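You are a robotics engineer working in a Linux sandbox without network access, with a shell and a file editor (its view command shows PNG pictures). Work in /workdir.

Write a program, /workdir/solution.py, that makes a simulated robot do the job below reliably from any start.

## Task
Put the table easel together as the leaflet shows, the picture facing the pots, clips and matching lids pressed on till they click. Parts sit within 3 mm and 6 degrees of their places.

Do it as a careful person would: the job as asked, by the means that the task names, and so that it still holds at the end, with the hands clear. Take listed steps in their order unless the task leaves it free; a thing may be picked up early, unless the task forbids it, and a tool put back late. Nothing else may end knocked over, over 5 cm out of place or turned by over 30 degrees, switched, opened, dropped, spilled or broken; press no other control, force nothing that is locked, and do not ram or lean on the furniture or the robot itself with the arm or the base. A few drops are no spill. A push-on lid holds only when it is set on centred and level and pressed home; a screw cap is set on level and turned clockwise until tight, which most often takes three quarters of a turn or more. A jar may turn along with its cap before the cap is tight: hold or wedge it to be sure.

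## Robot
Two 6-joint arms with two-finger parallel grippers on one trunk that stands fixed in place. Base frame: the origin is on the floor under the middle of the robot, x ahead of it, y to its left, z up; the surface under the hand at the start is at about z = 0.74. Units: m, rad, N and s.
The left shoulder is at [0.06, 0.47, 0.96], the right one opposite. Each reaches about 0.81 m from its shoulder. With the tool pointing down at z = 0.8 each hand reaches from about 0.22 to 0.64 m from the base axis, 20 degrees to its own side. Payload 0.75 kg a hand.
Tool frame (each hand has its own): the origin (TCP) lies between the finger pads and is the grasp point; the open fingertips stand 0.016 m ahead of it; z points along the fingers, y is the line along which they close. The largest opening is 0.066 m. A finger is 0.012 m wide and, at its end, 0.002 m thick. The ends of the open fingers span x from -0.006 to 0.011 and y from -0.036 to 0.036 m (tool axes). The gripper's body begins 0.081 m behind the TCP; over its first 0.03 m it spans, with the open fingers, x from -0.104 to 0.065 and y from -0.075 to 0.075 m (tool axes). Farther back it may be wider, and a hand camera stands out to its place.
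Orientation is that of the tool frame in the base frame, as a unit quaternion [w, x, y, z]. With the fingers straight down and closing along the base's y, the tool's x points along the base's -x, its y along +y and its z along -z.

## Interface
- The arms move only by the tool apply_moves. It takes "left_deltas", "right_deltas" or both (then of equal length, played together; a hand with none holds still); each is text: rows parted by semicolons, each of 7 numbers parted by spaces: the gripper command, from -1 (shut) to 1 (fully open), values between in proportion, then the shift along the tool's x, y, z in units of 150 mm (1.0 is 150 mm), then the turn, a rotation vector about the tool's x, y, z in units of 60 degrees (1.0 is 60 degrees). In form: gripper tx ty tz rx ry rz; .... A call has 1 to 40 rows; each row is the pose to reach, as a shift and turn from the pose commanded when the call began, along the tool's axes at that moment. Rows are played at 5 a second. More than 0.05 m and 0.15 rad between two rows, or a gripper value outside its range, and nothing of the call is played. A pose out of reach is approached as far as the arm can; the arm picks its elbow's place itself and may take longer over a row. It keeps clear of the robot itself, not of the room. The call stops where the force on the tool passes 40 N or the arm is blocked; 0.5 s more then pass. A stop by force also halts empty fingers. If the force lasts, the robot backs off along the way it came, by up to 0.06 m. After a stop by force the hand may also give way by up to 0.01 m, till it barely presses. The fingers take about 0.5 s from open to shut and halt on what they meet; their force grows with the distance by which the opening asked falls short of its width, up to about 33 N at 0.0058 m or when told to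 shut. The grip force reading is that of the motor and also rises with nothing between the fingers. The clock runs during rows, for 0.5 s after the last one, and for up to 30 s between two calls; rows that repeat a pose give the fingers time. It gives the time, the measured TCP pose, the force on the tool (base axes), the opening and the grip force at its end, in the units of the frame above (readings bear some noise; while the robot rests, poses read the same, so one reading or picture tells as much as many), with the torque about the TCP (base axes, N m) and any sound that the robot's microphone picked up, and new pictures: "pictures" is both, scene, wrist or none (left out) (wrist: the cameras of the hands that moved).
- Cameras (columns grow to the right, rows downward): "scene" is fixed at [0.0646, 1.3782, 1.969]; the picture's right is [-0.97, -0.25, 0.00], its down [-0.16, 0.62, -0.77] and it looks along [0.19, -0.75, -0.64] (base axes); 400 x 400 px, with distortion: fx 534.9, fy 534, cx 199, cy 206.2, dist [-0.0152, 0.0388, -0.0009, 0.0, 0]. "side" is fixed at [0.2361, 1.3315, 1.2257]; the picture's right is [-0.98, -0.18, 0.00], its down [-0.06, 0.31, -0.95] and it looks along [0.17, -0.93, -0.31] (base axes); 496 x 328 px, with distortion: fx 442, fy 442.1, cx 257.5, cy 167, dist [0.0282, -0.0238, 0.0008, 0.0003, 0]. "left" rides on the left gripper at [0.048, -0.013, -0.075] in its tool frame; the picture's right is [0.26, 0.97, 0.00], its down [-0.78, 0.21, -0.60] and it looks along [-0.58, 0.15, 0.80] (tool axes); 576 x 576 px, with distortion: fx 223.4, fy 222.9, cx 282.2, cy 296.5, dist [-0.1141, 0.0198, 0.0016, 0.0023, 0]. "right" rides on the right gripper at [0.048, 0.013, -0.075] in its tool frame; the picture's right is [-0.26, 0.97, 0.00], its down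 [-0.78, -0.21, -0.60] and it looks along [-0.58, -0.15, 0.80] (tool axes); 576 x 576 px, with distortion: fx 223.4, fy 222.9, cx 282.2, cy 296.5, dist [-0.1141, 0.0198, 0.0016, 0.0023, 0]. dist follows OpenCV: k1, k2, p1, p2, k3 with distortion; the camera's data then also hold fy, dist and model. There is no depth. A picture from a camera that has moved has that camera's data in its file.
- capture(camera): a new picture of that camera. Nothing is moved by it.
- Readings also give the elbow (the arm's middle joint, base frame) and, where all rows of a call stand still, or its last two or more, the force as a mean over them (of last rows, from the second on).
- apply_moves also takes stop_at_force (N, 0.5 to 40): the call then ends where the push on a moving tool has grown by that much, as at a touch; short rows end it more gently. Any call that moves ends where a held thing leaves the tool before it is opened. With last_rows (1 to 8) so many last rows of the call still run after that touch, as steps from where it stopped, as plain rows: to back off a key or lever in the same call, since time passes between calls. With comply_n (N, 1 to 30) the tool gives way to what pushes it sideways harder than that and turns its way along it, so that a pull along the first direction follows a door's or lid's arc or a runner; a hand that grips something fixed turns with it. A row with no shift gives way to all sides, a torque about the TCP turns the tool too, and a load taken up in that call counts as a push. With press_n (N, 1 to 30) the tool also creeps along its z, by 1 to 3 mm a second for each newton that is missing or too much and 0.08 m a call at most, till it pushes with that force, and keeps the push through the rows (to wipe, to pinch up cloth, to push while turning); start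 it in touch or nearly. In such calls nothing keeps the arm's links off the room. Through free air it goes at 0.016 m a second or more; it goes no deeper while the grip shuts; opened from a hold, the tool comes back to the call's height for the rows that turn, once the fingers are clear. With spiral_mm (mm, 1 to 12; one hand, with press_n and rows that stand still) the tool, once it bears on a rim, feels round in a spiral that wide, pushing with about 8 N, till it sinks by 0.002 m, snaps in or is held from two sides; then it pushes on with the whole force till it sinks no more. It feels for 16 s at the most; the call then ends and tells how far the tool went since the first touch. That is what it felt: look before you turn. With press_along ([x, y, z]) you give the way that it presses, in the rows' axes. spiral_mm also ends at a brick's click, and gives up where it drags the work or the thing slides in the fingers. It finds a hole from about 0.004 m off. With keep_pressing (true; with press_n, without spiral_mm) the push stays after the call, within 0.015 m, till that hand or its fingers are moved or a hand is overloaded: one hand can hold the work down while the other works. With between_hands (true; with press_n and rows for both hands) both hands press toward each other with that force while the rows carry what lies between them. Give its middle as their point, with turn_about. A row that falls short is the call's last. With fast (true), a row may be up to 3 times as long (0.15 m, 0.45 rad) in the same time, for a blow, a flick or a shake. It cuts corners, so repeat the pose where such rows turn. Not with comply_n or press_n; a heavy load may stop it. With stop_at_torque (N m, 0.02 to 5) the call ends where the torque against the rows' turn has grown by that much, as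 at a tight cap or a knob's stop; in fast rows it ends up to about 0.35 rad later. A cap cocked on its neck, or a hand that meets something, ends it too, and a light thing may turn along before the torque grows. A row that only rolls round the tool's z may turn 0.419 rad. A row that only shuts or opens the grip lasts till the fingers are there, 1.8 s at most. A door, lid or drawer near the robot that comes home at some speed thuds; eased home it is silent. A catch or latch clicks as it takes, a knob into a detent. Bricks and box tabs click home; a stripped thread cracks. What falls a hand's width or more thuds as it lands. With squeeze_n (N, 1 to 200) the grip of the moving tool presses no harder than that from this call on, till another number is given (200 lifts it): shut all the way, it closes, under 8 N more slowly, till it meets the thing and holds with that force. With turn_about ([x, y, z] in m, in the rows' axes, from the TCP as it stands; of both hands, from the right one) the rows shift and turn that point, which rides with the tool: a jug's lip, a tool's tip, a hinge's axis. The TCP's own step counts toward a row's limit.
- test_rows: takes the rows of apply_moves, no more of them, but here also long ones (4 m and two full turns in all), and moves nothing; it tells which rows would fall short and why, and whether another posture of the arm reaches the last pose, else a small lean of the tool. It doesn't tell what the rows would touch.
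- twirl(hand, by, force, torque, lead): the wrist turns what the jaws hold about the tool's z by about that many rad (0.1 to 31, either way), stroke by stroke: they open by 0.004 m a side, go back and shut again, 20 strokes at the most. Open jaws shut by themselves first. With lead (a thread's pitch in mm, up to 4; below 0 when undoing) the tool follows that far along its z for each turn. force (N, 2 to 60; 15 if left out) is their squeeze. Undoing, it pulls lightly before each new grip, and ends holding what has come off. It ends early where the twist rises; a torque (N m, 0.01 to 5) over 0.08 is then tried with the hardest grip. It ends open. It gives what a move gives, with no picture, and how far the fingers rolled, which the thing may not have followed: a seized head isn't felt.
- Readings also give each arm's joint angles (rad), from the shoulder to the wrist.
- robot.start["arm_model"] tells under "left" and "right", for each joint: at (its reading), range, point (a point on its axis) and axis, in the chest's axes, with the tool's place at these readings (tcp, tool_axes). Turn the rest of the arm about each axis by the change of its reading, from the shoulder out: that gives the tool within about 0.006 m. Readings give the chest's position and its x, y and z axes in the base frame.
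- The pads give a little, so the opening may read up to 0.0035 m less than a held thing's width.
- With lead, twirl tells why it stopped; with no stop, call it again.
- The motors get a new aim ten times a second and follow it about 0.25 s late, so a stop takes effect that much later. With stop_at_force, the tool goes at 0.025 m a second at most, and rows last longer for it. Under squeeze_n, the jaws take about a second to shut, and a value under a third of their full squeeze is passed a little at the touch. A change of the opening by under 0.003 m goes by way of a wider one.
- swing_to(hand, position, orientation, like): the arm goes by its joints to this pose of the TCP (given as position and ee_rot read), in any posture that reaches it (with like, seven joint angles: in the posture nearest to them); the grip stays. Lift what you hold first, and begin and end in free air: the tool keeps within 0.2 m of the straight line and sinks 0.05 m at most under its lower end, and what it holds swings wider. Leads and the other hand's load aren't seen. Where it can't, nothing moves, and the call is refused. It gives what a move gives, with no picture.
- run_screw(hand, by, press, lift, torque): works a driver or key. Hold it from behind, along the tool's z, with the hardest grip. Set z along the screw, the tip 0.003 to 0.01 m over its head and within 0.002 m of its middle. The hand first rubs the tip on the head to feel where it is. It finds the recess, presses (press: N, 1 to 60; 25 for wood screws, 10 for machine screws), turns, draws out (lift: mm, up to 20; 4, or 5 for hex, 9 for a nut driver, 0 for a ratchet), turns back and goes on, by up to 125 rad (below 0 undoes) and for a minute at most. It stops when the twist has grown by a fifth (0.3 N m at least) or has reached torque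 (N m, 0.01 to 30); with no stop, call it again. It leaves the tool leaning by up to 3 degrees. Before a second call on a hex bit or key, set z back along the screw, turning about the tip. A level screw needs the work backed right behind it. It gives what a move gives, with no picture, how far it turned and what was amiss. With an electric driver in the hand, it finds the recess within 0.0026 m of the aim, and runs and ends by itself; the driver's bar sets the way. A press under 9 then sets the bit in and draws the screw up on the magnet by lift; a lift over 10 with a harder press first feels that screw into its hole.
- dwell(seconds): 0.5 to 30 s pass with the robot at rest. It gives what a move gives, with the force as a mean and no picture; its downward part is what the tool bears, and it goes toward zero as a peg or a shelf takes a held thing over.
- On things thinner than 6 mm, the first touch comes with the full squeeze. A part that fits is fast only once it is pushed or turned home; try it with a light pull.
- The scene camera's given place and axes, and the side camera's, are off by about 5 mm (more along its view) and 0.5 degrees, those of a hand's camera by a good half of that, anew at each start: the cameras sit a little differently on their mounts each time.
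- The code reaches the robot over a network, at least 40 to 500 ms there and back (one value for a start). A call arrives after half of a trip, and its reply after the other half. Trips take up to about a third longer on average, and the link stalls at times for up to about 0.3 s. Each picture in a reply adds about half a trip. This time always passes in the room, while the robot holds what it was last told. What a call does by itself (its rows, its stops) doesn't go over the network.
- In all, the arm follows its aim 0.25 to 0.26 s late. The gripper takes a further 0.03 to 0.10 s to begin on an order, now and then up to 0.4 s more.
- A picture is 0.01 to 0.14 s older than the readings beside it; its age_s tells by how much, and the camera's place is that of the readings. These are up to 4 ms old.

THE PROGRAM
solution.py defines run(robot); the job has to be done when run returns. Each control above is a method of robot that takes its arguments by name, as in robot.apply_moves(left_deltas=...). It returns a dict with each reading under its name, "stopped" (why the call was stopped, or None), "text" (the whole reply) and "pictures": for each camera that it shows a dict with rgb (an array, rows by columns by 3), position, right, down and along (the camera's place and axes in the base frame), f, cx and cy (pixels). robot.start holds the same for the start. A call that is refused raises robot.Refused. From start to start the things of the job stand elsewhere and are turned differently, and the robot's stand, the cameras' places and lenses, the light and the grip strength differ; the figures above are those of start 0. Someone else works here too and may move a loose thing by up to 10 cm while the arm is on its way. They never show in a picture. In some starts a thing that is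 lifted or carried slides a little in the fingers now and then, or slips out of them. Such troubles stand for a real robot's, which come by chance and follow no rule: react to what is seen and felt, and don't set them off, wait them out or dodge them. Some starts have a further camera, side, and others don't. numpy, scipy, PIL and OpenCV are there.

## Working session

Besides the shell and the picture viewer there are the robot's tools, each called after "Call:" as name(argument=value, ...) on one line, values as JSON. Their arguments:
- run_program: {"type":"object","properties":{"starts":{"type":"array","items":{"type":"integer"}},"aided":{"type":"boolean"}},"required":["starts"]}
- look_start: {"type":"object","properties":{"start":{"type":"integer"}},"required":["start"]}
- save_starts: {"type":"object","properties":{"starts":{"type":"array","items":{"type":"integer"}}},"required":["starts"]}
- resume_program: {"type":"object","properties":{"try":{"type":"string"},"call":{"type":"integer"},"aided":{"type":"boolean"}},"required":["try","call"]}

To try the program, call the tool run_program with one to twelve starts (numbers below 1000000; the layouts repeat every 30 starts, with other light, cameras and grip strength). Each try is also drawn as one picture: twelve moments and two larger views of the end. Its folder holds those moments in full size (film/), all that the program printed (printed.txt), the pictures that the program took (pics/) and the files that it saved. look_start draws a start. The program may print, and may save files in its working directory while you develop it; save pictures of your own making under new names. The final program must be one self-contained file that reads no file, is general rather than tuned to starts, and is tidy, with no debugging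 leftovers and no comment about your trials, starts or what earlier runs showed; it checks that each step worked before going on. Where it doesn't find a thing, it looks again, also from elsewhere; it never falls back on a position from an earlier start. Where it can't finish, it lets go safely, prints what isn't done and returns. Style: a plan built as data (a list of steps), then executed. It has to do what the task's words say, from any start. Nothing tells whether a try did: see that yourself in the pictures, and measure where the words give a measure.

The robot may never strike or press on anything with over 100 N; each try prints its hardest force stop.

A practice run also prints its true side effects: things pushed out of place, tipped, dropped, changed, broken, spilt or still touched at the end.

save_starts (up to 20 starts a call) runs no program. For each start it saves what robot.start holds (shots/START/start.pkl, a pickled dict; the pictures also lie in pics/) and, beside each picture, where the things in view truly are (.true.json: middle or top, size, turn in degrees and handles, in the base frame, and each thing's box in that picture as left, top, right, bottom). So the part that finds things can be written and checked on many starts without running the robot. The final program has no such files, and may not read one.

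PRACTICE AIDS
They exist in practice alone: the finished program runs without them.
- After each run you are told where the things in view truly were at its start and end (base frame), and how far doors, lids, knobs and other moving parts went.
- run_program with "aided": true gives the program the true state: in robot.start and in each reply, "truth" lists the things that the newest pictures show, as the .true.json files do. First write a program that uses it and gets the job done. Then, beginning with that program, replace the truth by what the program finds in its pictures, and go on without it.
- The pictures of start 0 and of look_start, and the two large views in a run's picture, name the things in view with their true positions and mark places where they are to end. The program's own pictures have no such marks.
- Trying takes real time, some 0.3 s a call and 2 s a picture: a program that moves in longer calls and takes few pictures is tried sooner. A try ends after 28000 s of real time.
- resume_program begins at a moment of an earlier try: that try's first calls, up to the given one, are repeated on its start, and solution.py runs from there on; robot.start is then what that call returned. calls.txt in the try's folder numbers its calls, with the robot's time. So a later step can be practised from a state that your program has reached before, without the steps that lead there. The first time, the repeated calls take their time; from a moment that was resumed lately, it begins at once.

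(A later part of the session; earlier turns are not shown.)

```bash
cd /workdir && cat src/a_pose.py src/b_kin.py src/c_shape.py src/d_parts.py
```

```text
"""Puts the table easel together.

The hand cameras find every part by fitting its known shape to colours and edges. The arms are calibrated
against the easel's base, the base is turned to where both arms reach it, and each part is then picked up,
lined up over its place under both hand cameras, pressed home and checked.
"""
import copy
import itertools
from dataclasses import dataclass

import cv2
import numpy as np
from scipy.ndimage import gaussian_filter1d
from scipy.optimize import least_squares
from scipy.sparse import csr_matrix
from scipy.sparse.csgraph import dijkstra
from scipy.spatial import cKDTree
from scipy.spatial.distance import cdist
from scipy.spatial.transform import Rotation

MM = 1e-3
DEG = np.pi / 180
TABLE = 0.74
X, Y, Z = np.eye(3)
norm = np.linalg.norm
RANDOM = np.random.default_rng(0)


class Trouble(Exception):
    """A step did not go as planned."""


# ---------------------------------------------------------------- poses (4 x 4 matrices, single or stacked)

def pose(place=(0, 0, 0), turn=(0, 0, 0)):
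    """The pose with this origin and rotation vector."""
    place, turn = np.broadcast_arrays(np.asarray(place, float), np.asarray(turn, float))
    T = np.zeros(place.shape[:-1] + (4, 4))
    T[..., :3, :3] = Rotation.from_rotvec(turn.reshape(-1, 3).copy()).as_matrix().reshape(place.shape + (3,))
    T[..., :3, 3] = place
    T[..., 3, 3] = 1
    return T


def spin(axis, angle):
    return pose(turn=np.multiply.outer(angle, axis))


def frame(place, x, y, z):
    T = np.eye(4)
    u, _, v = np.linalg.svd(np.column_stack([x, y, z]))
    T[:3, :3], T[:3, 3] = u @ v, place
    return T


def inv(T):
    return np.linalg.inv(T)


def apply(T, points):
    return points @ np.swapaxes(T[..., :3, :3], -1, -2) + T[..., None, :3, 3]


def nudge(T, twist):
    """T shifted, and turned about its own origin, along the outer axes."""
    out = pose(turn=twist[..., 3:]) @ T
    out[..., :3, 3] = T[..., :3, 3] + twist[..., :3]
    return out


def shifted(T, by):
    return pose(by) @ T


def twist_to(A, B):
    """The twist that nudges A to B."""
    turn = Rotation.from_matrix(B[..., :3, :3] @ np.swapaxes(A[..., :3, :3], -1, -2)).as_rotvec()
    return np.concatenate([B[..., :3, 3] - A[..., :3, 3], turn], -1)


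def apart(A, B):
    """Distance and angle between two poses."""
    twist = twist_to(A, B)
    return norm(twist[..., :3], axis=-1), norm(twist[..., 3:], axis=-1)


def yaw_of(T):
    return np.arctan2(T[..., 1, 0], T[..., 0, 0])


def wrap(angle):
    return (angle + np.pi) % (2 * np.pi) - np.pi


def unit(v):
    return v / (norm(v, axis=-1, keepdims=True) + 1e-12)


def dot(a, b):
    return (a * b).sum(-1)


def spread(shift, turn):
    """Standard deviations of a pose, from mm and degrees (one number or three each)."""
    return np.r_[np.broadcast_to(shift, 3) * MM, np.broadcast_to(turn, 3) * DEG]


# ---------------------------------------------------------------- the arms' kinematics

UPPER_ARM, FOREARM, HAND = np.hypot(0.3, 0.05955), 0.3, 0.1998
ELBOW_BEND = np.arctan2(0.05955, 0.3)
LOWEST = np.array([-2.9, -1.6, 0.2, -2.3, 0.22, -2.9])
HIGHEST = np.array([2.9, 1.15, 2.9, 2.3, 2.08, 2.9])
REACH = 0.585


def turned(axis, angle):
    """Like spin about a base axis, but quicker for many angles."""
    T = np.zeros(np.shape(angle) + (4, 4)) + np.eye(4)
    i, j = (axis + 1) % 3, (axis + 2) % 3
    T[..., i, i] = T[..., j, j] = np.cos(angle)
    T[..., j, i] = np.sin(angle)
    T[..., i, j] = -np.sin(angle)
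    return T


class Chain:
    """An ideal arm. Joint angles are the six that move; they may be stacked."""

    def __init__(self, side):
        self.side = side
        self.shoulder = np.array([0.06, 0.47 * side, 0.96])

    def links(self, q):
        """Poses of the turret, the forearm (at the elbow), the wrist and the tool."""
        q = np.moveaxis(q, -1, 0)
        turret = shifted(turned(2, -self.side * q[0]), self.shoulder)
        forearm = turret @ turned(1, q[1] + ELBOW_BEND) @ shifted(turned(1, q[2] - ELBOW_BEND), Z * UPPER_ARM)
        wrist = forearm @ shifted(turned(2, -self.side * q[3]), Z * FOREARM)
        return turret, forearm, wrist, wrist @ turned(1, q[4]) @ shifted(turned(2, -self.side * q[5]), Z * HAND)

    def tool(self, q):
        return self.links(q)[3]

    def stretch(self, T):
        return norm(T[..., :3, 3] - T[..., :3, 2] * HAND - self.shoulder, axis=-1)

    def joints(self, T):
        x, y, z = np.moveaxis(T[..., :3, 3] - T[..., :3, 2] * HAND - self.shoulder, -1, 0)
        span = self.stretch(T)
        corner = lambda near, far: np.arccos(np.clip((near ** 2 + span ** 2 - far ** 2) / (2 * near * span), -1, 1))
        heading, slope = np.arctan2(y, x), np.arctan2(np.hypot(x, y), z)
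        lift, fore = slope - corner(UPPER_ARM, FOREARM) - ELBOW_BEND, slope + corner(FOREARM, UPPER_ARM)
        M = turned(1, -fore) @ turned(2, -heading) @ T
        return np.stack([-self.side * heading, lift, fore - lift, -self.side * np.arctan2(M[..., 1, 2], M[..., 0, 2]),
                         np.arccos(np.clip(M[..., 2, 2], -1, 1)), -self.side * np.arctan2(M[..., 2, 1], -M[..., 2, 0])], -1)

    def levers(self, q):
        """The lever with which the arm's weight loads each joint."""
        turret, forearm, wrist, tool = self.links(q)
        elbow, joint, hand = forearm[..., :3, 3], wrist[..., :3, 3], wrist[..., :3, 3] + 0.09 * tool[..., :3, 2]
        ahead, moment = turret[..., :3, 0], np.cross(Z, hand - joint)
        out = np.zeros(np.shape(q))
        out[..., 1] = dot(0.4 * elbow + 0.3 * joint + 0.3 * hand - self.shoulder, ahead)
        out[..., 2] = dot((joint + hand) / 2 - elbow, ahead)
        out[..., 3] = -self.side * dot(moment, wrist[..., :3, 2])
        out[..., 4] = dot(moment, wrist[..., :3, 1])
        return out

    def rest_offset(self, q, direction):
        """Where soft joints with friction come to rest, relative to their command, after moving in a direction."""
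        levers = self.levers(q)
        middle = [0, 0.006, 0.007, 0, 0.0005, -0.0007] + levers * [0, 0.05, 0, 0.09, 0.03, 0]
        return middle - direction * ([0.003, 0.010, 0.009, 0.004, 0.0055, 0.0042] + levers * [0, 0.03, 0, 0, 0, 0])


# ---------------------------------------------------------------- shapes

class Shape:
    """A rigid shape, as points along its edges (to match with pictures) and triangles (to tell what hides what).

    It is drawn in mm and kept in m."""
    SPACING = 2.5

    def __init__(self):
        self.edges, self.facets = [], []

    def edge(self, a, b, normal, other, convex=True):
        count = max(1, int(norm(b - a) / self.SPACING))
        for t in (np.arange(count) + 0.5) / count:
            self.edges.append(np.r_[(a + t * (b - a)) * MM, unit(b - a), normal, other, convex, norm(b - a) / count * MM])

    def face(self, loop, normal, weight=1):
        """A fan of signed triangles, so that concave faces and holes need no cutting up."""
        fan = [(loop[0], b, c) for b, c in zip(loop[1:], loop[2:])]
        areas = np.array([np.cross(b - a, c - a) @ normal for a, b, c in fan])
        for (a, b, c), area in zip(fan, areas):
            if abs(area) > 1e-9:
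                self.facets.append(np.r_[a * MM, b * MM, c * MM, normal, weight * np.sign(area * areas.sum())])

    def prism(self, outline, axis, low, high, pocket=False, top=None):
        """An outline drawn out along an axis, where it may taper to `top`; a pocket is cut into the face at `high`."""
        up = np.eye(3)[axis]
        lower = np.insert(np.array(outline, float), axis, low, axis=1)
        upper = np.insert(np.array(outline if top is None else top, float), axis, high, axis=1)
        after = np.roll(lower, -1, 0)
        walls = unit(np.cross(after - lower, upper - lower)) * np.sign(np.cross(lower, after).sum(0) @ up) * (-1 if pocket else 1)
        self.face(upper, up, -1 if pocket else 1)
        self.face(lower, up if pocket else -up)
        for i in range(len(lower)):
            self.face(np.array([lower[i - 1], lower[i], upper[i], upper[i - 1]]), walls[i - 1])
            self.edge(upper[i - 1], upper[i], up, walls[i - 1])
            if not pocket:
                self.edge(lower[i - 1], lower[i], -up, walls[i - 1])
                self.edge(lower[i], upper[i], walls[i - 1], walls[i], (after[i] - lower[i]) @ walls[i - 1] < 0)
        return self

    def lathe(self, profile, count=32):
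        """A closed profile of (radius, height), going up on the outside, turned about z."""
        profile = np.array(profile, float)
        ring = lambda r, z, shift=0: np.insert(circle(0, 0, r, count, shift), 2, z, axis=1)
        steps = unit(np.roll(profile, -1, 0) - profile)
        normals = [ring(dz, -dr, 0.5) for dr, dz in steps]
        for k, (radius, height) in enumerate(profile):
            here, there = ring(radius, height), ring(*profile[(k + 1) % len(profile)])
            convex = steps[k - 1, 0] * steps[k, 1] > steps[k - 1, 1] * steps[k, 0]
            for i in range(count):
                if radius > 0 or norm(there[i, :2]) > 0:
                    self.face(np.array([here[i - 1], here[i], there[i], there[i - 1]]), normals[k][i - 1])
                if radius > 0:
                    self.edge(here[i - 1], here[i], normals[k - 1][i - 1], normals[k][i - 1], convex)
                if steps[k, 1] > 0.9 and radius > 0:
                    self.edge(here[i], there[i], normals[k][i - 1], normals[k][i])
        return self

    def paint(self, outline, axis, level, facing):
        """A border between two colours on a face."""
        loop = np.insert(np.array(outline, float), axis, level, axis=1)
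        for i in range(len(loop)):
            self.edge(loop[i - 1], loop[i], facing * np.eye(3)[axis], facing * np.eye(3)[axis], False)
        return self

    def done(self):
        edges, facets = np.array(self.edges), np.array(self.facets)
        self.points, self.tangents, self.normals, self.others = np.split(edges[:, :12], 4, 1)
        self.convex, self.lengths = edges[:, 12] > 0, edges[:, 13]
        bend = dot(self.normals, self.others)
        self.sharp = (bend < 0.6) | (bend > 0.99999)
        self.ranks = np.arange(len(edges)) * 0.618034 % 1
        self.corners, self.facing, self.weights = facets[:, :9].reshape(-1, 3, 3), facets[:, 9:12], facets[:, 12]
        self.low, self.high = self.corners.min((0, 1)), self.corners.max((0, 1))
        self.middle, self.radius = (self.low + self.high) / 2, norm(self.high - self.low) / 2
        return self

    def hides(self, eye, points):
        """Which points the shape hides from the eye (all in its own frame)."""
        rays = points - eye
        hidden = np.zeros(len(points), bool)
        near = norm(np.cross(unit(rays), self.middle - eye), axis=1) < self.radius
        if near.any():
            depth = dot(self.corners[:, 0] - eye, self.facing)
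            front = depth < 0
            a, b, c = np.moveaxis(self.corners[front] - eye, 1, 0)
            rays = rays[near]
            sides = [rays @ np.cross(u, v).T > 0 for u, v in ((a, b), (b, c), (c, a))]
            before = (rays - unit(rays) * 0.7 * MM) @ self.facing[front].T < depth[front]
            hidden[near] = ((sides[0] == sides[1]) & (sides[1] == sides[2]) & before) @ self.weights[front] > 0.5
        return hidden


def circle(x, y, radius, count=24, shift=0):
    angles = (np.arange(count) + shift) * 2 * np.pi / count
    return np.c_[x + radius * np.cos(angles), y + radius * np.sin(angles)]


def rectangle(x0, x1, y0, y1):
    return [(x0, y0), (x1, y0), (x1, y1), (x0, y1)]


def notch(start, end, rim, floor, chamfer):
    """The corners of a notch whose mouth is chamfered, in the order from start to end."""
    wide, deep = chamfer * np.sign(end - start), rim + chamfer * np.sign(floor - rim)
    return [(start - wide, rim), (start, deep), (start, floor), (end, floor), (end, deep), (end + wide, rim)]


# ---------------------------------------------------------------- the parts (drawn in mm)

def box(x0, x1, y0, y1, z0, z1, radius=0, tip=0):
    """A box, grown sideways by a radius and tipped about x: its pose, its half sizes and the radius."""
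    low, high = np.array([x0, y0, z0]) * MM, np.array([x1, y1, z1]) * MM
    return pose((low + high) / 2, X * tip * DEG), (high - low) / 2, radius * MM


def grips(points, closing, width, angles=range(-90, 91, 10)):
    """Tool poses that pinch these points, from above and leaning to either side, each with the width between the pads."""
    ahead = frame((0, 0, 0), np.cross(closing, -Z), closing, -Z) if abs(closing[2]) < 0.5 else frame((0, 0, 0), X, Z, -Y)
    return [(pose(np.array(point) * MM) @ ahead @ spin(Y, angle * DEG) @ spin(Z, flip) @ pose(-PINCH), width * MM)
            for point in points for angle in angles for flip in (0, np.pi)]


class Kind:
    """What is known of a sort of thing: its shape, its colour, boxes that enclose it, and how it can lie and be held."""

    def __init__(self, name, colour, shape, boxes, turns=1, lying=(), fitting=(), other=(), tilts=()):
        self.name, self.colour, self.shape, self.boxes = name, colour, shape.done(), boxes
        self.symmetries = spin(Z, np.arange(turns) * 2 * np.pi / turns)
        self.round = turns > 2
        # A thin thing can also be pinched askew: it tilts by an angle about some height, if the fingers gape so much more.
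        tilted = [(turn @ pose(Z * z * MM, X * sign * angle * DEG) @ pose(-Z * z * MM), gape * MM)
                  for angle, z, gape in tilts for sign in (-1, 1) for turn in self.symmetries]
        self.variants = np.array([*self.symmetries, *[T for T, _ in tilted]])
        self.gapes = 2 * PLAY + np.array([0] * turns + [gape for _, gape in tilted])
        stances = [np.eye(4)] + [pose(turn=np.array(turn) * DEG) for turn in lying]
        self.stances = [shifted(T, Z * (TABLE - apply(T, shape.points)[:, 2].min())) for T in stances]
        self.grips = np.array([T for T, _ in [*fitting, *other]])
        self.widths = np.array([width for _, width in [*fitting, *other]])
        self.fitting = np.arange(len(self.grips)) < len(fitting)
        self.skin = shape.points[shape.ranks < shape.lengths / (12 * MM)]


def finger_section(sign, width, x0, x1, y0, y1):
    return rectangle(x0, x1, sign * (width / MM / 2 + y0), sign * (width / MM / 2 + y1))


def finger(sign, width):
    """The corners of a finger's blade and of its root, in the tool's frame."""
    layer = lambda z, *bounds: np.insert(finger_section(sign, width, *bounds), 2, z, axis=1) * MM
    return (np.vstack([layer(16, *BLADE_TIP), layer(-40, *BLADE_ROOT)]), np.vstack([layer(z, -28, 25, 6.5, 27.5) for z in (-39, -70)]))


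def fingertips_shape():
    shape = Shape()
    for sign in (-1, 1):
        shape.prism(finger_section(sign, OPEN, *BLADE_ROOT), 2, -40, 16, top=finger_section(sign, OPEN, *BLADE_TIP))
    shape.edges = [edge for edge in shape.edges if edge[2] > -26 * MM]
    return shape


OPEN = 0.066
PLAY = 0.006  # the least gap between an open finger and the thing
BLADE_TIP, BLADE_ROOT = (-2, 7.7, 0, 1.65), (-22.8, 18.8, 5.7, 26.5)
FINGERTIPS = Kind('fingertips', None, fingertips_shape(), [])
FINGERTIPS.shape.sharp[:] = False
PINCH = np.array([2.8, 0, 11]) * MM
WELLS, PAINTS = (-75, 0, 75), ('yellow', 'red', 'brown')
SLOPE = 15 * DEG
ALL_ROUND = range(-180, 180, 15)


def base_shape():
    shape = Shape().prism(rectangle(-130, 130, -102.5, 102.5), 2, 0, 20)
    for x in (-90, 90):
        shape.prism(rectangle(x - 5, x + 5, 12, 72.6), 2, 6, 20, pocket=True)
    for x in WELLS:
        shape.prism(circle(x, -67.5, 21), 2, 8, 20, pocket=True).paint(circle(x, -67.5, 29), 2, 20, 1)
    return shape


def side_shape():
    tab = [(-16.5, 13), (-16.5, 3), (-13.5, 0), (40.4, 0), (43.4, 3), (43.4, 13)]
    top = [(63.5, 13), (50.3, 153), *notch(35.5, 25.4, 153, 140.8, 2), (4.3, 153)]
    foot = [(-26.6, 36.8), *notch(-37.5, -47.6, 36.8, 24.7, 2), (-63.5, 36.8), (-63.5, 13)]
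    return Shape().prism(tab + top + foot, 0, -4.5, 4.5)


def rail_shape():
    bottom = [(-110, 0), *notch(-95.1, -84.9, 0, 10, 2), *notch(84.9, 95.1, 0, 10, 2), (110, 0)]
    return Shape().prism(bottom + [(110, 34), (-110, 34)], 1, -4.5, 4.5)


def picture_shape():
    top = [(105, 148), *notch(76, 44.3, 148, 143, 1.8), *notch(-44.3, -76, 148, 143, 1.8), (-105, 148)]
    shape = Shape().prism([(-105, 0), (105, 0)] + top, 1, -3, 3)
    for outline in rectangle(-97.5, 97.5, 9.5, 138.1), circle(-35, 84, 11.5), circle(39, 71.1, 9.1):
        shape.paint(outline, 1, -3, -1)
    return shape


def rest_shape():
    bar = [(-75, 10), (75, 10), (75, 26), *[p for y in (52, 0, -52) for p in notch(y + 5, y - 5, 26, 14, 0.1)], (-75, 26)]
    return Shape().prism(rectangle(-75, 75, -75, 75), 2, 0, 10).prism(bar, 0, -70, -50).prism(bar, 0, 50, 70)


BASE = Kind('base', 'bright', base_shape(), [box(-130, 130, -102.5, 102.5, 0, 20)],
            other=grips([(-37.5, -67.5, 16), (37.5, -67.5, 16)], X, 33, range(-40, 41, 10)))
SIDE = Kind('side', 'green', side_shape(),
            [box(-4.5, 4.5, -63.5, 63.5, 13, 37), box(-4.5, 4.5, -16.5, 43.4, 0, 13), box(-4.5, 4.5, 4, 57, 37, 153),
             box(-4.5, 4.5, -11, 21, 31, 151, tip=-15), box(-4.5, 4.5, 40, 58, 14, 152, tip=5.4)],
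            lying=[(0, 90, 0), (0, -90, 0)],
            fitting=grips([(0, 13.5, z) for z in (50, 75, 100, 120)], X, 9),
            other=grips([(0, 45, 60), (0, 35, 115), (0, -5, 35)], X, 9, ALL_ROUND)
            + grips([(0, 25, 130)], Y, 53, ALL_ROUND) + grips([(0, -30, 25)], Z, 24, ALL_ROUND))
RAIL = Kind('rail', 'orange', rail_shape(), [box(-110, 110, -4.5, 4.5, 0, 34)], 2, lying=[(90, 0, 0)],
            fitting=grips([(x, 0, 20) for x in (0, 20, 40, 60)], Y, 9) + grips([(x, 0, 17) for x in (0, 30)], Z, 34, ALL_ROUND),
            other=grips([(80, 0, 20), (100, 0, 20)], Y, 9) + grips([(65, 0, 17)], Z, 34, ALL_ROUND), tilts=[(18, 20, 8), (36, 20, 18)])
PICTURE = Kind('picture', 'pale', picture_shape(), [box(-105, 105, -3, 3, 0, 148)], lying=[(-90, 0, 0), (90, 0, 0)],
               fitting=grips([(x, 0, 132) for x in (-88, -30, 0, 30, 88)], Y, 6),
               other=grips([(-85, 0, 100), (85, 0, 100)], Y, 6, range(-120, 121, 15)), tilts=[(9, 6, 44), (19, 70, 48), (28, 95, 48)])
CLIP = Kind('clip', 'grey', Shape().prism([(-9, 0), *notch(-3.4, 3.4, 0, 16, 2.3), (9, 0), (9, 30), (-9, 30)], 0, -15, 15),
            [box(-15, 15, -9, 9, 0, 30)], 2, lying=[(90, 0, 0), (0, 90, 0), (180, 0, 0)],
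            fitting=grips([(0, 0, 20)], Y, 18),
            other=grips([(0, 0, 15)], Y, 18, ALL_ROUND) + grips([(0, 0, 20)], X, 30, ALL_ROUND) + grips([(0, 0, 15)], Z, 30, ALL_ROUND))
POT_SHAPE = Shape().lathe([(0, 0), (18, 0), (20, 2), (20, 35.3), (17.7, 35.3), (17.7, 44), (15, 44), (15, 37), (0, 37)])
LID_SHAPE = Shape().lathe([(18.5, 0), (22, 0), (22, 12.6), (7.2, 12.6), (7.2, 9), (18.5, 9)])
POTS = {colour: Kind(colour + ' pot', colour, POT_SHAPE, [box(0, 0, 0, 0, 0, 44, 20)], 24, lying=[(90, 0, 0)],
                     fitting=grips([(0, 0, 25)], Y, 40, range(-60, 61, 5)), other=grips([(0, 0, 18)], Y, 40, ALL_ROUND))
        for colour in PAINTS}
LIDS = {colour: Kind(colour + ' lid', colour, LID_SHAPE, [box(0, 0, 0, 0, 0, 12.6, 22)], 24,
                     fitting=grips([(0, 0, 8.5)], Y, 44, range(-60, 61, 5)), other=grips([(0, 0, 6.3)], Y, 44, ALL_ROUND))
        for colour in PAINTS}
BLOCK = Kind('slotted block', 'brown', Shape().prism(rectangle(-70, 70, -57.5, 57.5), 2, 0, 30), [box(-70, 70, -57.5, 57.5, 0, 30)], 2)
REST = Kind('slotted rest', 'brown', rest_shape(), [box(-75, 75, -75, 75, 0, 14), box(-70, -50, -75, 75, 0, 26), box(50, 70, -75, 75, 0, 26)], 2)
LEAFLET = Kind('leaflet', 'pale', Shape().prism([(-96.5, 0), (-95.5, 0), (45, 265), (44, 265)], 0, -210, 210),
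               [box(-210, 210, -29, -22, -18, 283, tip=-28), box(-210, 210, -90, 97, 0, 12), box(-210, 210, 0, 97, 0, 170)])


class Thing:
    """A thing on the table. Its pose is kept relative to what carries it: a hand, the base, or nothing."""

    def __init__(self, kind, T):
        self.kind, self.carrier, self.relative = kind, None, T

    @property
    def T(self):
        return self.relative if self.carrier is None else self.carrier.T @ self.relative

    @T.setter
    def T(self, T):
        self.relative = T if self.carrier is None else inv(self.carrier.T) @ T

    def ride(self, carrier):
        T, self.carrier = self.T, carrier
        self.T = T

    def boxes(self, T=None):
        T = self.T if T is None else T
        return [(T @ place, half, radius) for place, half, radius in self.kind.boxes]


# ---------------------------------------------------------------- distances

TABLE_TOP = box(-2000, 2000, -2000, 2000, 0, TABLE / MM)
TRUNK = [box(-200, 178, -600, 600, 780, 842), box(60, 60, 470, 470, 830, 1000, 85), box(60, 60, -470, -470, 830, 1000, 85)]


def distances(points, solid):
    """Signed distances of points from a box."""
    T, half, radius = solid
    over = abs((points - T[:3, 3]) @ T[:3, :3]) - half
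    x, y, z = over[..., 0], over[..., 1], over[..., 2]
    flat = np.hypot(np.maximum(x, 0), np.maximum(y, 0)) + np.minimum(np.maximum(x, y), 0) - radius
    return np.hypot(np.maximum(flat, 0), np.maximum(z, 0)) + np.minimum(np.maximum(flat, z), 0)


def clearance(centres, radii, boxes, enough=0.04):
    """For each set of balls, the least distance to any box, up to `enough`."""
    least = np.full(len(centres), enough)
    if len(centres):
        low, high = centres.min(1) - np.max(radii) - enough, centres.max(1) + np.max(radii) + enough
        for solid in boxes:
            middle, extent = solid[0][:3, 3], abs(solid[0][:3, :3]) @ solid[1] + solid[2]
            near = ((low < middle + extent) & (high > middle - extent)).all(1) & (least > -0.02)
            if near.any():
                least[near] = np.minimum(least[near], (distances(centres[near], solid) - radii).min(1))
    return least


def hand_balls(width):
    """Balls (centre and radius) that fill the gripper, in the tool's frame, for one opening or several."""
    depth = np.array([0, 0.07, 0.15, 0.25, 0.37, 0.5, 0.65, 0.82, 1])[:, None]
    tips, roots = rectangle(-2, 7.7, 0, 1.7) + [(2.8, 0)], rectangle(-23, 21, 5.7, 26.5) + [(0, 5.7)]
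    blade = np.vstack([np.r_[tip, 16, 0] + depth * np.r_[np.subtract(root, tip), -56, 0] for tip, root in zip(tips, roots)])
    jaw = np.vstack([blade, [(x, 17, z, 12) for x in (-19, -2, 15) for z in (-48, -66)], [(x, 28, -88, 15) for x in (-12, 12)]]) * MM
    jaw = jaw + np.multiply.outer(width, [[0, 0.5, 0, 0]])
    body = [(x, y, -97, 19) for x in (-17, 12) for y in (-40, -14, 14, 40)] + [(50, y, -93, 19) for y in (-14, 14)]
    body += [(x, y, z, 23) for x, z in ((-92, -116), (-70, -110)) for y in (-8, 8)]
    body += [(-46, 0, -120, 18), (0, 0, -130, 42), (0, 0, -170, 36), (0, 0, -205, 40)]
    return np.concatenate([jaw, jaw * [1, -1, 1, 1], np.broadcast_to(np.array(body) * MM, jaw.shape[:-2] + (len(body), 4))], -2)
```

```bash
cd /workdir && cat src/e_view.py src/f_match.py src/f_seek.py
```

```text
# ---------------------------------------------------------------- pictures

TABLE_BLUE = np.array([130, 152, 178])
COLOURS = {  # hue (degrees), saturation and brightness, each from and to, in a light that makes the table TABLE_BLUE
    'blue': ((195, 255), (0.1, 0.5), (-0.8, 1)),
    'green': ((97, 135), (0.3, 3), (-3, 0.3)),
    'yellow': ((70, 100), (0.3, 5), (-1.2, 1)),
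    'orange': ((25, 66), (0.5, 4), (-1.3, 1)),
    'red': ((-15, 20), (0.3, 4), (-1.5, 1)),
    'brown': ((10, 60), (0.07, 0.8), (-1.6, 0)),
    'grey': ((170, 290), (0, 0.3), (-3, -0.45)),
    'pale': ((10, 100), (0, 3), (-0.9, 1)),
    'bright': ((25, 100), (0, 0.7), (0, 1))}


def named_likeness(colour, levels):
    red, green, blue = np.moveaxis(levels, -1, 0)
    hues, saturations, brightnesses = COLOURS[colour]
    saturation, hue = np.hypot(red - green, green - blue), np.arctan2(green - blue, red - green) / DEG
    brightness = np.maximum(np.maximum(red, green), blue) - np.log(TABLE_BLUE[2], dtype=np.float32)
    off_hue = np.maximum(abs((hue - sum(hues) / 2 + 180) % 360 - 180) - (hues[1] - hues[0]) / 2, 0) * DEG
    beyond = lambda value, low, high: value - np.clip(value, low, high)
    return np.exp(-(off_hue * saturation / (0.03 + 0.06 * saturation)) ** 2 - (beyond(saturation, *saturations) / 0.07) ** 2
                  - (beyond(brightness, *brightnesses) / 0.12) ** 2)


class View:
    """A picture with its camera's lens and pose."""

    def __init__(self, picture):
        self.rgb, self.T, self.blue = np.ascontiguousarray(picture['rgb']), np.eye(4), TABLE_BLUE
        self.focal = np.array([picture['f'], picture.get('fy', picture['f'])])
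        self.centre = np.array([picture['cx'], picture['cy']]) - 0.7
        self.lens = np.array(picture['dist'], float)
        self.size = np.array(self.rgb.shape[1::-1])
        self.free = np.ones(self.rgb.shape[:2], np.uint8)

    def project(self, points, T=None):
        """Pixels of points; those behind the camera or far to its side land outside the picture."""
        T = self.T if T is None else T
        local = (points - T[:3, 3]) @ T[:3, :3]
        depth = np.maximum(local[..., 2], np.hypot(local[..., 0], local[..., 1]) / 2.5 + 1e-9)
        x, y = local[..., 0] / depth, local[..., 1] / depth
        k1, k2, p1, p2, k3 = self.lens
        r = x * x + y * y
        gain = 1 + r * (k1 + r * (k2 + r * k3))
        bent = [x * gain + 2 * p1 * x * y + p2 * (r + 2 * x * x), y * gain + p1 * (r + 2 * y * y) + 2 * p2 * x * y]
        return np.stack(bent, -1) * self.focal + self.centre

    def shows(self, pixels, border=4):
        inside = ((pixels > border) & (pixels < self.size - 1 - border)).all(-1)
        column, row = np.moveaxis(np.where(inside[..., None], pixels + 0.5, 0).astype(int), -1, 0)
        return inside & (self.free[row, column] > 0)

    def colours(self, points):
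        """The colours at those points that the picture shows, and which these are."""
        pixels = self.project(points)
        shown = self.shows(pixels)
        column, row = (pixels[shown] + 0.5).astype(int).T
        return self.rgb[row, column], shown

    def likeness(self, colour, rgb):
        """How much colours of this picture are like a named one, from 0 to 1; overexposed ones may be brighter than they read."""
        levels = np.log((np.maximum(rgb, 0, dtype=np.float32) + 4) * (TABLE_BLUE / (self.blue + 4)).astype(np.float32))
        likeness, clipped = named_likeness(colour, levels), (rgb > 249).any(-1)
        for more in ((0.3, 0.3, 0), (0.45, 0.15, 0), (0.15, 0.1, 0)):
            likeness[clipped] = np.maximum(likeness[clipped], named_likeness(colour, levels[clipped] + (rgb[clipped] > 249) * more))
        return likeness

    def outline(self, shape, T, blockers=(), spacing=4):
        """The visible edge points of a shape: their numbers, pixels, normals in the picture, and which lie on its rim."""
        eye = apply(inv(T), self.T[:3, 3])[0]
        sight = eye - shape.points
        front, other = dot(shape.normals, sight) > 0, dot(shape.others, sight) > 0
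        rim = (front != other) & shape.convex
        length = shape.lengths * norm(np.cross(shape.tangents, sight), axis=1) / dot(sight, sight) * self.focal[0]
        chosen = np.flatnonzero((rim | front & other & shape.sharp) & (shape.ranks < length / spacing))
        chosen = chosen[self.shows(self.project(apply(T, shape.points[chosen])))]
        for body, place in [(shape, T), *blockers]:
            local = apply(inv(place), np.vstack([self.T[:3, 3], apply(T, shape.points[chosen])]))
            chosen = chosen[~body.hides(local[0], local[1:])]
        points = shape.points[chosen]
        pixels = self.project(apply(T, points))
        along = unit(self.project(apply(T, points + shape.tangents[chosen] * 1e-5)) - pixels)
        normals = along[:, ::-1] * [1, -1]
        outward = np.cross(shape.tangents[chosen], sight[chosen])
        outward *= np.sign(dot(outward, shape.normals[chosen] + shape.others[chosen]))[:, None]
        normals[dot(normals, self.project(apply(T, points + outward * 1e-4)) - pixels) < 0] *= -1
        past = points + unit(outward) * norm(sight[chosen], axis=1)[:, None] / self.focal[0]
        return chosen, pixels, normals, rim[chosen] & ~shape.hides(eye, eye + 3 * (past - eye))

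    def peaks(self, colour, pixels, normals, rim, reach):
        """Edges along each normal, per half pixel: their exact offsets, and from 0 to 1 how well they suit a thing of this colour."""
        steps = np.arange(-np.ceil(reach) - 2, np.ceil(reach) + 2.1, 0.5)
        lines, across = pixels[:, None] + normals[:, None] * steps[:, None], normals[:, None, ::-1] * [1, -1]
        profiles = sum(cv2.remap(self.rgb, (lines + k * across).astype(np.float32), None, cv2.INTER_CUBIC,
                                 borderMode=cv2.BORDER_REPLICATE).astype(np.float32) for k in (-1, 0, 1)) / 3
        slope = norm(gaussian_filter1d(profiles, 1.3, axis=1, order=1), axis=2)[:, 3:-3] * 2
        before, here, after = slope[:, :-2], slope[:, 1:-1], slope[:, 2:]
        exact = steps[4:-4] + np.clip(0.25 * (before - after) / np.minimum(before - 2 * here + after, -1e-6), -0.3, 0.3)
        strength = ((here >= before) & (here > after) & (here > 3)) * here ** 2 / (here ** 2 + 45)
        if colour not in (None, 'pale', 'bright'):
            likeness = self.likeness(colour, profiles)
            inside, outside = np.maximum(likeness[:, :-8], likeness[:, 2:-6]), likeness[:, 8:]
            strength *= 0.25 + 0.75 * np.where(rim[:, None], inside * (1 - 0.4 * outside), np.maximum(inside, outside))
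        return exact, strength

    def hide(self, points):
        """Takes the hull of these points out of what the picture shows."""
        pixels = self.project(points[(points - self.T[:3, 3]) @ self.T[:3, 2] > 0])
        if len(pixels) > 2:
            hull = cv2.convexHull(pixels.astype(np.int32))
            cv2.polylines(cv2.fillConvexPoly(self.free, hull, 0), [hull], True, 0, 9)

    def hide_balls(self, centres, radii):
        ranges = norm(centres - self.T[:3, 3], axis=1)
        ahead = (centres - self.T[:3, 3]) @ self.T[:3, 2] > 0.4 * ranges
        for pixel, radius in zip(self.project(centres[ahead]), (radii / ranges)[ahead] * self.focal[0]):
            cv2.circle(self.free, pixel.astype(int).tolist(), int(1.15 * radius) + 2, 0, -1)


# ---------------------------------------------------------------- fitting shapes to pictures

def edge_points(view, kind, T, blockers, origin):
    """A thing's edge points in a picture, without those that could be mixed up with a parallel edge close by: their
    pixels and normals, which lie on its rim, and how far each moves along its normal per twist about an origin."""
    index, pixels, normals, rim = view.outline(kind.shape, T, blockers)
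    i, j = cKDTree(pixels).query_pairs(4.5, output_type='ndarray').T
    gap = abs(dot(pixels[i] - pixels[j], normals[i]))
    close = (gap > 0.5) & (gap < 2.8) & (abs(dot(normals[i], normals[j])) > 0.95)
    keep = rim | ~np.isin(np.arange(len(index)), np.r_[i[close], j[close]])
    points, pixels, normals = apply(T, kind.shape.points[index[keep]]), pixels[keep], normals[keep]
    slope = np.stack([dot(view.project(points + axis * 1e-6) - pixels, normals) * 1e6 for axis in np.eye(3)], 1)
    return pixels, normals, rim[keep], np.hstack([slope, np.cross(points - origin, slope)])


def search(slopes, exact, strength, sd, count=240):
    """The twist under which most edge points meet an edge of the picture.

    Many guesses each pair one point after another with an edge, taking next a point that they are still unsure
    of; now and then the guesses that fit all points best replace the others."""
    reach = (strength.shape[1] - 1) / 4
    twists, covariances = np.zeros((count, 6)), np.tile(np.diag(sd ** 2), (count, 1, 1))
    each, points = np.arange(count), np.arange(len(slopes))
    for blur in (5, 3.5, 2.5, 2):
        for _ in range(5):
            offered = RANDOM.integers(len(slopes), size=(count, 7))
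            pulls = slopes[offered] @ covariances
            variances = dot(pulls, slopes[offered]) + 1.2
            best = each, variances.argmax(1)
            point, pull, variance = offered[best], pulls[best], variances[best][:, None]
            surprise = exact[point] - dot(slopes[point], twists)[:, None]
            odds = np.cumsum(strength[point] ** 2 * np.exp(-surprise ** 2 / variance / 2), 1)
            drawn = (odds < RANDOM.random((count, 1)) * (odds[:, -1:] + 0.08)).sum(1)
            gain = pull / variance * (drawn < odds.shape[1])[:, None]
            twists += gain * surprise[each, np.minimum(drawn, odds.shape[1] - 1)][:, None]
            covariances -= gain[:, :, None] * pull[:, None]
        table = np.pad(strength, ((0, 0), (12, 12)))
        table = np.max([np.roll(table, k, 1) * np.exp(-(k / blur) ** 2) for k in range(-6, 7)], 0)
        columns = np.clip(np.rint((twists @ slopes.T + reach) * 2 + 12).astype(int), 0, table.shape[1] - 1)
        merit = table[points, columns].mean(1) - 0.004 * ((twists / sd) ** 2).sum(1)
        keep = np.argsort(-merit)[each % (count // 5)]
        twists, covariances = twists[keep], covariances[keep]
    return twists[0]


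def match(views, parts, sd, blockers=(), pivot=None):
    """The motion that brings the edges of some parts (kind and pose) onto those of the pictures.

    It is sought within a few standard deviations, which hold in the pivot's frame, or else about the first part's origin."""
    start = pivot = pose(parts[0][1][:3, 3]) if pivot is None else pivot
    for scale in (1, 0.4, 0.16):
        motion = pivot @ inv(start)
        bodies = [(kind.shape, motion @ T) for kind, T in parts]
        seen = [(view, kind, edge_points(view, kind, motion @ T, [*blockers, *bodies[:k], *bodies[k + 1:]], pivot[:3, 3]))
                for view in views for k, (kind, T) in enumerate(parts)]
        slopes = np.vstack([points[3] for *_, points in seen]) @ np.kron(np.eye(2), pivot[:3, :3])
        if len(slopes) < 10:
            break
        reach = min(2.2 * np.percentile(norm(slopes * sd * scale, axis=1), 80), 40) + 2
        if scale == 1 or reach > 5:
            peaks = [view.peaks(kind.colour, *points[:3], reach) for view, kind, points in seen if len(points[0])]
            pivot = pivot @ nudge(np.eye(4), search(slopes, *np.hstack(peaks), sd * scale))
    return pivot @ inv(start)


class Sighting:
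    """A thing fitted to one picture from a pose that is nearly right: how well it fits, and what that tells about its pose."""

    def __init__(self, view, kind, T, sd, blockers=()):
        self.view, self.camera, self.T, self.quality, self.count = view, view.T, T, 0, 0
        for reach in (2.5, 1.6):
            pixels, normals, rim, slopes = edge_points(view, kind, self.T, blockers, self.T[:3, 3])
            if len(pixels) < 10:
                return
            exact, strength = view.peaks(kind.colour, pixels, normals, rim, reach)
            nearest = np.arange(len(pixels)), (strength * np.exp(-(exact / reach) ** 2)).argmax(1)
            offsets, strength, twist = exact[nearest], strength[nearest], np.zeros(6)
            for _ in range(4):
                weights = strength / (1 + ((offsets - slopes @ twist) * 3 / reach) ** 2)
                information, pull = slopes.T * weights @ slopes, slopes.T * weights @ offsets
                twist = np.linalg.solve(information + np.diag(sd ** -2), pull + twist_to(self.T, T) / sd ** 2)
            self.T = nudge(self.T, twist)
        self.count = len(pixels)
        self.quality = np.mean(np.minimum(strength * 2, 1) * np.exp(-((offsets - slopes @ twist) / 1.1) ** 2))
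        self.covariance = np.linalg.inv(information + np.diag(spread(100, 100) ** -2))
        self.best = self.covariance @ (pull - information @ twist)
        self.weigh(spread(0.05, 0.02))

    def weigh(self, slack):
        """Prepares `misfit` for a camera whose pose is unsure by so much."""
        lever = np.eye(6)
        lever[:3, 3:] = np.cross(self.T[:3, 3] - self.camera[:3, 3], np.eye(3))
        self.root = np.linalg.inv(np.linalg.cholesky(self.covariance + lever * slack ** 2 @ lever.T))
        return self

    def misfit(self, camera, T):
        """How far the picture disagrees with the camera and the thing being at these poses, in standard deviations."""
        return self.root @ (twist_to(self.T, self.camera @ inv(camera) @ T) - self.best)


def adjust(spreads, misfits):
    """The corrections, each about as large as its spread, under which the misfits are least."""
    sd = np.array(spreads)
    fit = least_squares(lambda x: np.concatenate([x, *misfits(x.reshape(sd.shape) * sd)]), np.zeros(sd.size),
                        loss='soft_l1', f_scale=2, ftol=1e-3, max_nfev=15, x_scale=10)
    return fit.x.reshape(sd.shape) * sd


def locate(views, kind, T, sd, blockers=()):
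    """The pose near T that fits several pictures best, its quality from 0 to 1, and how many edge points tell so."""
    found = match(views, [(kind, T)], sd, blockers) @ T
    slack = spread(1, 0.2)
    sightings = [Sighting(view, kind, found, np.minimum(sd, spread(1.5, 1)), blockers) for view in views]
    sightings = [sighting.weigh(slack) for sighting in sightings if sighting.count]
    if not sightings:
        return T, 0, 0
    counts = np.array([sighting.count for sighting in sightings])
    quality = np.average([sighting.quality for sighting in sightings], weights=np.sqrt(counts))
    twist, = adjust([sd], lambda x: [sighting.misfit(sighting.camera, nudge(T, x[0])) for sighting in sightings])
    return nudge(T, twist), quality, counts.sum()


# ---------------------------------------------------------------- finding things anywhere on the table

CELL = 5 * MM
GRID = np.stack(np.meshgrid(np.arange(0.1, 1.1, CELL), np.arange(-0.8, 0.8, CELL), [TABLE], indexing='ij'), -1)[:, :, 0]
LEVELS = np.array([6, 16, 28, 40, 70, 110]) * MM


def blockers_of(things):
    return [(thing.kind.shape, thing.T) for thing in things]


def clearest(views, kind, T, blockers, most=4):
    """Those few views that show most of a thing."""
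    counts = np.array([len(view.outline(kind.shape, T, blockers)[0]) for view in views])
    return [views[k] for k in np.argsort(-counts)[:most] if counts[k] >= max(10, counts.max() / 4)]


def collide(one, other):
    """Whether two things would be in each other; parts may sit in slots and wells."""
    slotted = {one.kind, other.kind} & {BASE, BLOCK, REST} or one.carrier or other.carrier
    return clearance(apply(one.T, one.kind.skin)[None], 0, other.boxes())[0] < (-0.018 if slotted else -0.004)


def painted(views, colour, T, points, facing):
    """How much these points on a face have this colour, in the views that see that face."""
    views = [view for view in views if (view.T[:3, 3] - apply(T, points)[0]) @ T[:3, :3] @ facing > 0]
    return np.concatenate([[0], *[view.likeness(colour, view.colours(apply(T, points))[0]) for view in views]]).mean()


def front_shown(views, kind, T):
    return painted(views, 'yellow', T, np.insert(circle(-35, 84, 19), 1, -3, axis=1) * MM, -Y) if kind is PICTURE else 0


class Evidence:
    """Maps of an area of the table, at several heights, of how well the pictures agree on a colour."""

    def __init__(self, views, known=(), area=np.ones(GRID.shape[:2], bool)):
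        self.views, self.known, self.area, self.samples = views, list(known), area, {}

    def sample(self, view, level, pale):
        """Cells that a view shows at a height with the table behind them (for pale things, the bare table), and their colours."""
        if (view, level, pale) not in self.samples:
            cells, eye = np.flatnonzero(self.area), view.T[:3, 3]
            points = GRID.reshape(-1, 3)[cells] + Z * level
            landing = eye + (points - eye) * (eye[2] - TABLE) / max(eye[2] - TABLE - level, 0.01)
            i, j = np.clip(np.rint((landing - GRID[0, 0])[:, :2] / CELL).astype(int), 0, np.subtract(self.area.shape, 1)).T
            keep = np.flatnonzero(self.area[i, j] & view.shows(view.project(points)))
            for thing in self.known:
                if pale or thing.kind.shape.high[2] > 0.1:
                    local = apply(inv(thing.T), np.vstack([eye, (landing if pale else points)[keep]]))
                    keep = keep[~thing.kind.shape.hides(local[0], local[1:])]
            self.samples[view, level, pale] = cells[keep].astype(np.int32), view.colours(points[keep])[0]
        return self.samples[view, level, pale]

    def of(self, colour, level):
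        total, weight = np.zeros(self.area.size), np.full(self.area.size, 0.2)
        for view in self.views:
            cells, rgb = self.sample(view, level, colour == 'pale')
            rays = view.T[:3, 3] - GRID.reshape(-1, 3)[cells] - Z * level
            worth = abs(rays[:, 2]) / (0.2 + norm(rays, axis=1)) ** 2
            total[cells] += worth * view.likeness(colour, rgb)
            weight[cells] += worth
        agreed = (total / weight).reshape(self.area.shape).astype(np.float32)
        for solid in [solid for thing in self.known for solid in thing.boxes()]:
            agreed[distances(GRID + Z * level, solid) < 4 * MM] = 0
        return agreed

    def table(self):
        """The cells that belong to the table."""
        blue = cv2.morphologyEx((self.of('blue', 0) > 0.5).astype(np.uint8), cv2.MORPH_OPEN, np.ones((5, 5)))
        _, labels, sizes, _ = cv2.connectedComponentsWithStats(blue)
        cells = np.argwhere(blue * (sizes[labels, cv2.CC_STAT_AREA] > 1500))
        if not len(cells):
            raise Trouble('the table is not in view')
        corners = cv2.boxPoints(cv2.minAreaRect(cells[:, ::-1].astype(np.int32)))
        return cv2.erode(cv2.fillConvexPoly(np.zeros_like(blue), np.rint(corners).astype(np.int32), 1), np.ones((5, 5))) > 0

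    def guesses(self, kind):
        """The poses at which a thing's colour fills its outline and stops there, each after its score, best first."""
        reach = np.arange(-int(kind.shape.radius / CELL) - 5, int(kind.shape.radius / CELL) + 6) * CELL
        patch = np.stack(np.meshgrid(reach, reach, [TABLE], indexing='ij'), -1)[:, :, 0]
        found = []
        for lying, stance in enumerate(kind.stances):
            height = 0.02 if kind is LEAFLET else apply(stance, kind.skin)[:, 2].max() - TABLE
            levels = {LEVELS[abs(LEVELS - share * height).argmin()] for share in (0.35, 0.75)}
            maps = {level: self.of(kind.colour, level) for level in levels}
            turns = 1 if lying else len(kind.symmetries)
            poses = spin(Z, np.arange(0, 360 / turns, 15 if turns > 2 else 10) * DEG) @ stance
            poses = shifted(poses, -apply(poses, kind.shape.middle)[:, 0] * [1, 1, 0])
            scores = np.zeros((len(poses), *GRID.shape[:2]), np.float32)
            for (score, T), level in itertools.product(zip(scores, poses), levels):
                gap = np.min([distances(patch + Z * min(level, height), solid) for solid in Thing(kind, T).boxes()], 0)
                inside, around = gap < 2.5 * MM, (gap > 10 * MM) & (gap < 24 * MM)
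                score += cv2.filter2D(maps[level], -1, inside / inside.sum() - 0.8 * around / around.sum()) / len(levels)
            best = scores.max(0)
            for i, j in np.argwhere((best == cv2.dilate(best, np.ones((7, 7)))) & (best > 0.12)):
                T = shifted(poses[scores[:, i, j].argmax()], GRID[i, j] * [1, 1, 0])
                found.append((best[i, j] - 0.06 * bool(lying), T))
        if kind is PICTURE:
            rests = [thing.T for thing in self.known if thing.kind is REST] or [T for _, T in self.guesses(REST)[:1]]
            found += [(0.7, T @ spin(Z, turn * np.pi / 2) @ pose((0, 0.052, 0.004))) for T in rests for turn in range(4)]
        return sorted(found, key=lambda guess: -guess[0])

    def find(self, kind, tries=9):
        """A thing of this kind that is not known yet, or None."""
        blockers, results = blockers_of(self.known), []
        for score, guess in self.guesses(kind)[:tries]:
            for T in ways_round(kind, guess):
                T, sd = self.seated(kind, T)
                views = clearest(self.views, kind, T, blockers)
                if views:
                    T, quality, count = locate(views, kind, T, sd, blockers)
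                    T, quality, count = locate(views, kind, T, sd / 2, blockers) if 0.4 < quality < 0.8 else (T, quality, count)
                    if quality > 0.48 and not any(collide(Thing(kind, T), thing) for thing in self.known):
                        results.append((quality + 0.3 * score - 3 / count + 0.15 * front_shown(views, kind, T), len(results), T))
            if results and max(results)[0] > 0.95:
                break
        if results and max(results)[0] > 0.68:
            self.known.append(Thing(kind, max(results)[2]))
            self.known[-1].quality = sorted(r[0] for r in results)[::-1]  # DEV
            return self.known[-1]

    def seated(self, kind, T):
        """A guess lifted onto what may bear it, and how unsure it is."""
        if kind in (SIDE, PICTURE, RAIL):
            return shifted(T, Z * 0.01), spread([*(8 + 14 * abs(T[:2, 0]) * (kind is not SIDE)), 8], [4, 4, 6])
        if kind is LEAFLET:
            return T, spread([15, 15, 2], [0.5, 0.5, 5])
        middle = apply(T, kind.shape.middle)[0]
        floors = [apply(thing.T, thing.kind.skin)[:, 2].max() for thing in self.known if thing.kind in (BASE, BLOCK, REST)
                  and distances(np.r_[middle[:2], TABLE + 0.005], thing.boxes()[0]) < 0]
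        return (shifted(T, Z * (max(floors) - TABLE)), spread(7, [5, 5, 10])) if floors else (T, spread([6, 6, 1.5], [0.7, 0.7, 10]))


def ways_round(kind, T):
    """The poses of a thing that fill the same outline as T."""
    about_middle = lambda turn: T @ pose(kind.shape.middle) @ turn @ pose(-kind.shape.middle)
    if kind is RAIL and abs(T[2, 2]) > 0.7:
        return [T, about_middle(spin(X, np.pi))]
    if kind.round and abs(T[2, 2]) > 0.7:
        return [T, about_middle(spin(X, np.pi))] if kind in LIDS.values() else [T]
    return [T, about_middle(spin(T[2, :3], np.pi / (2 if kind in (CLIP, BLOCK, REST) else 1)))]
```

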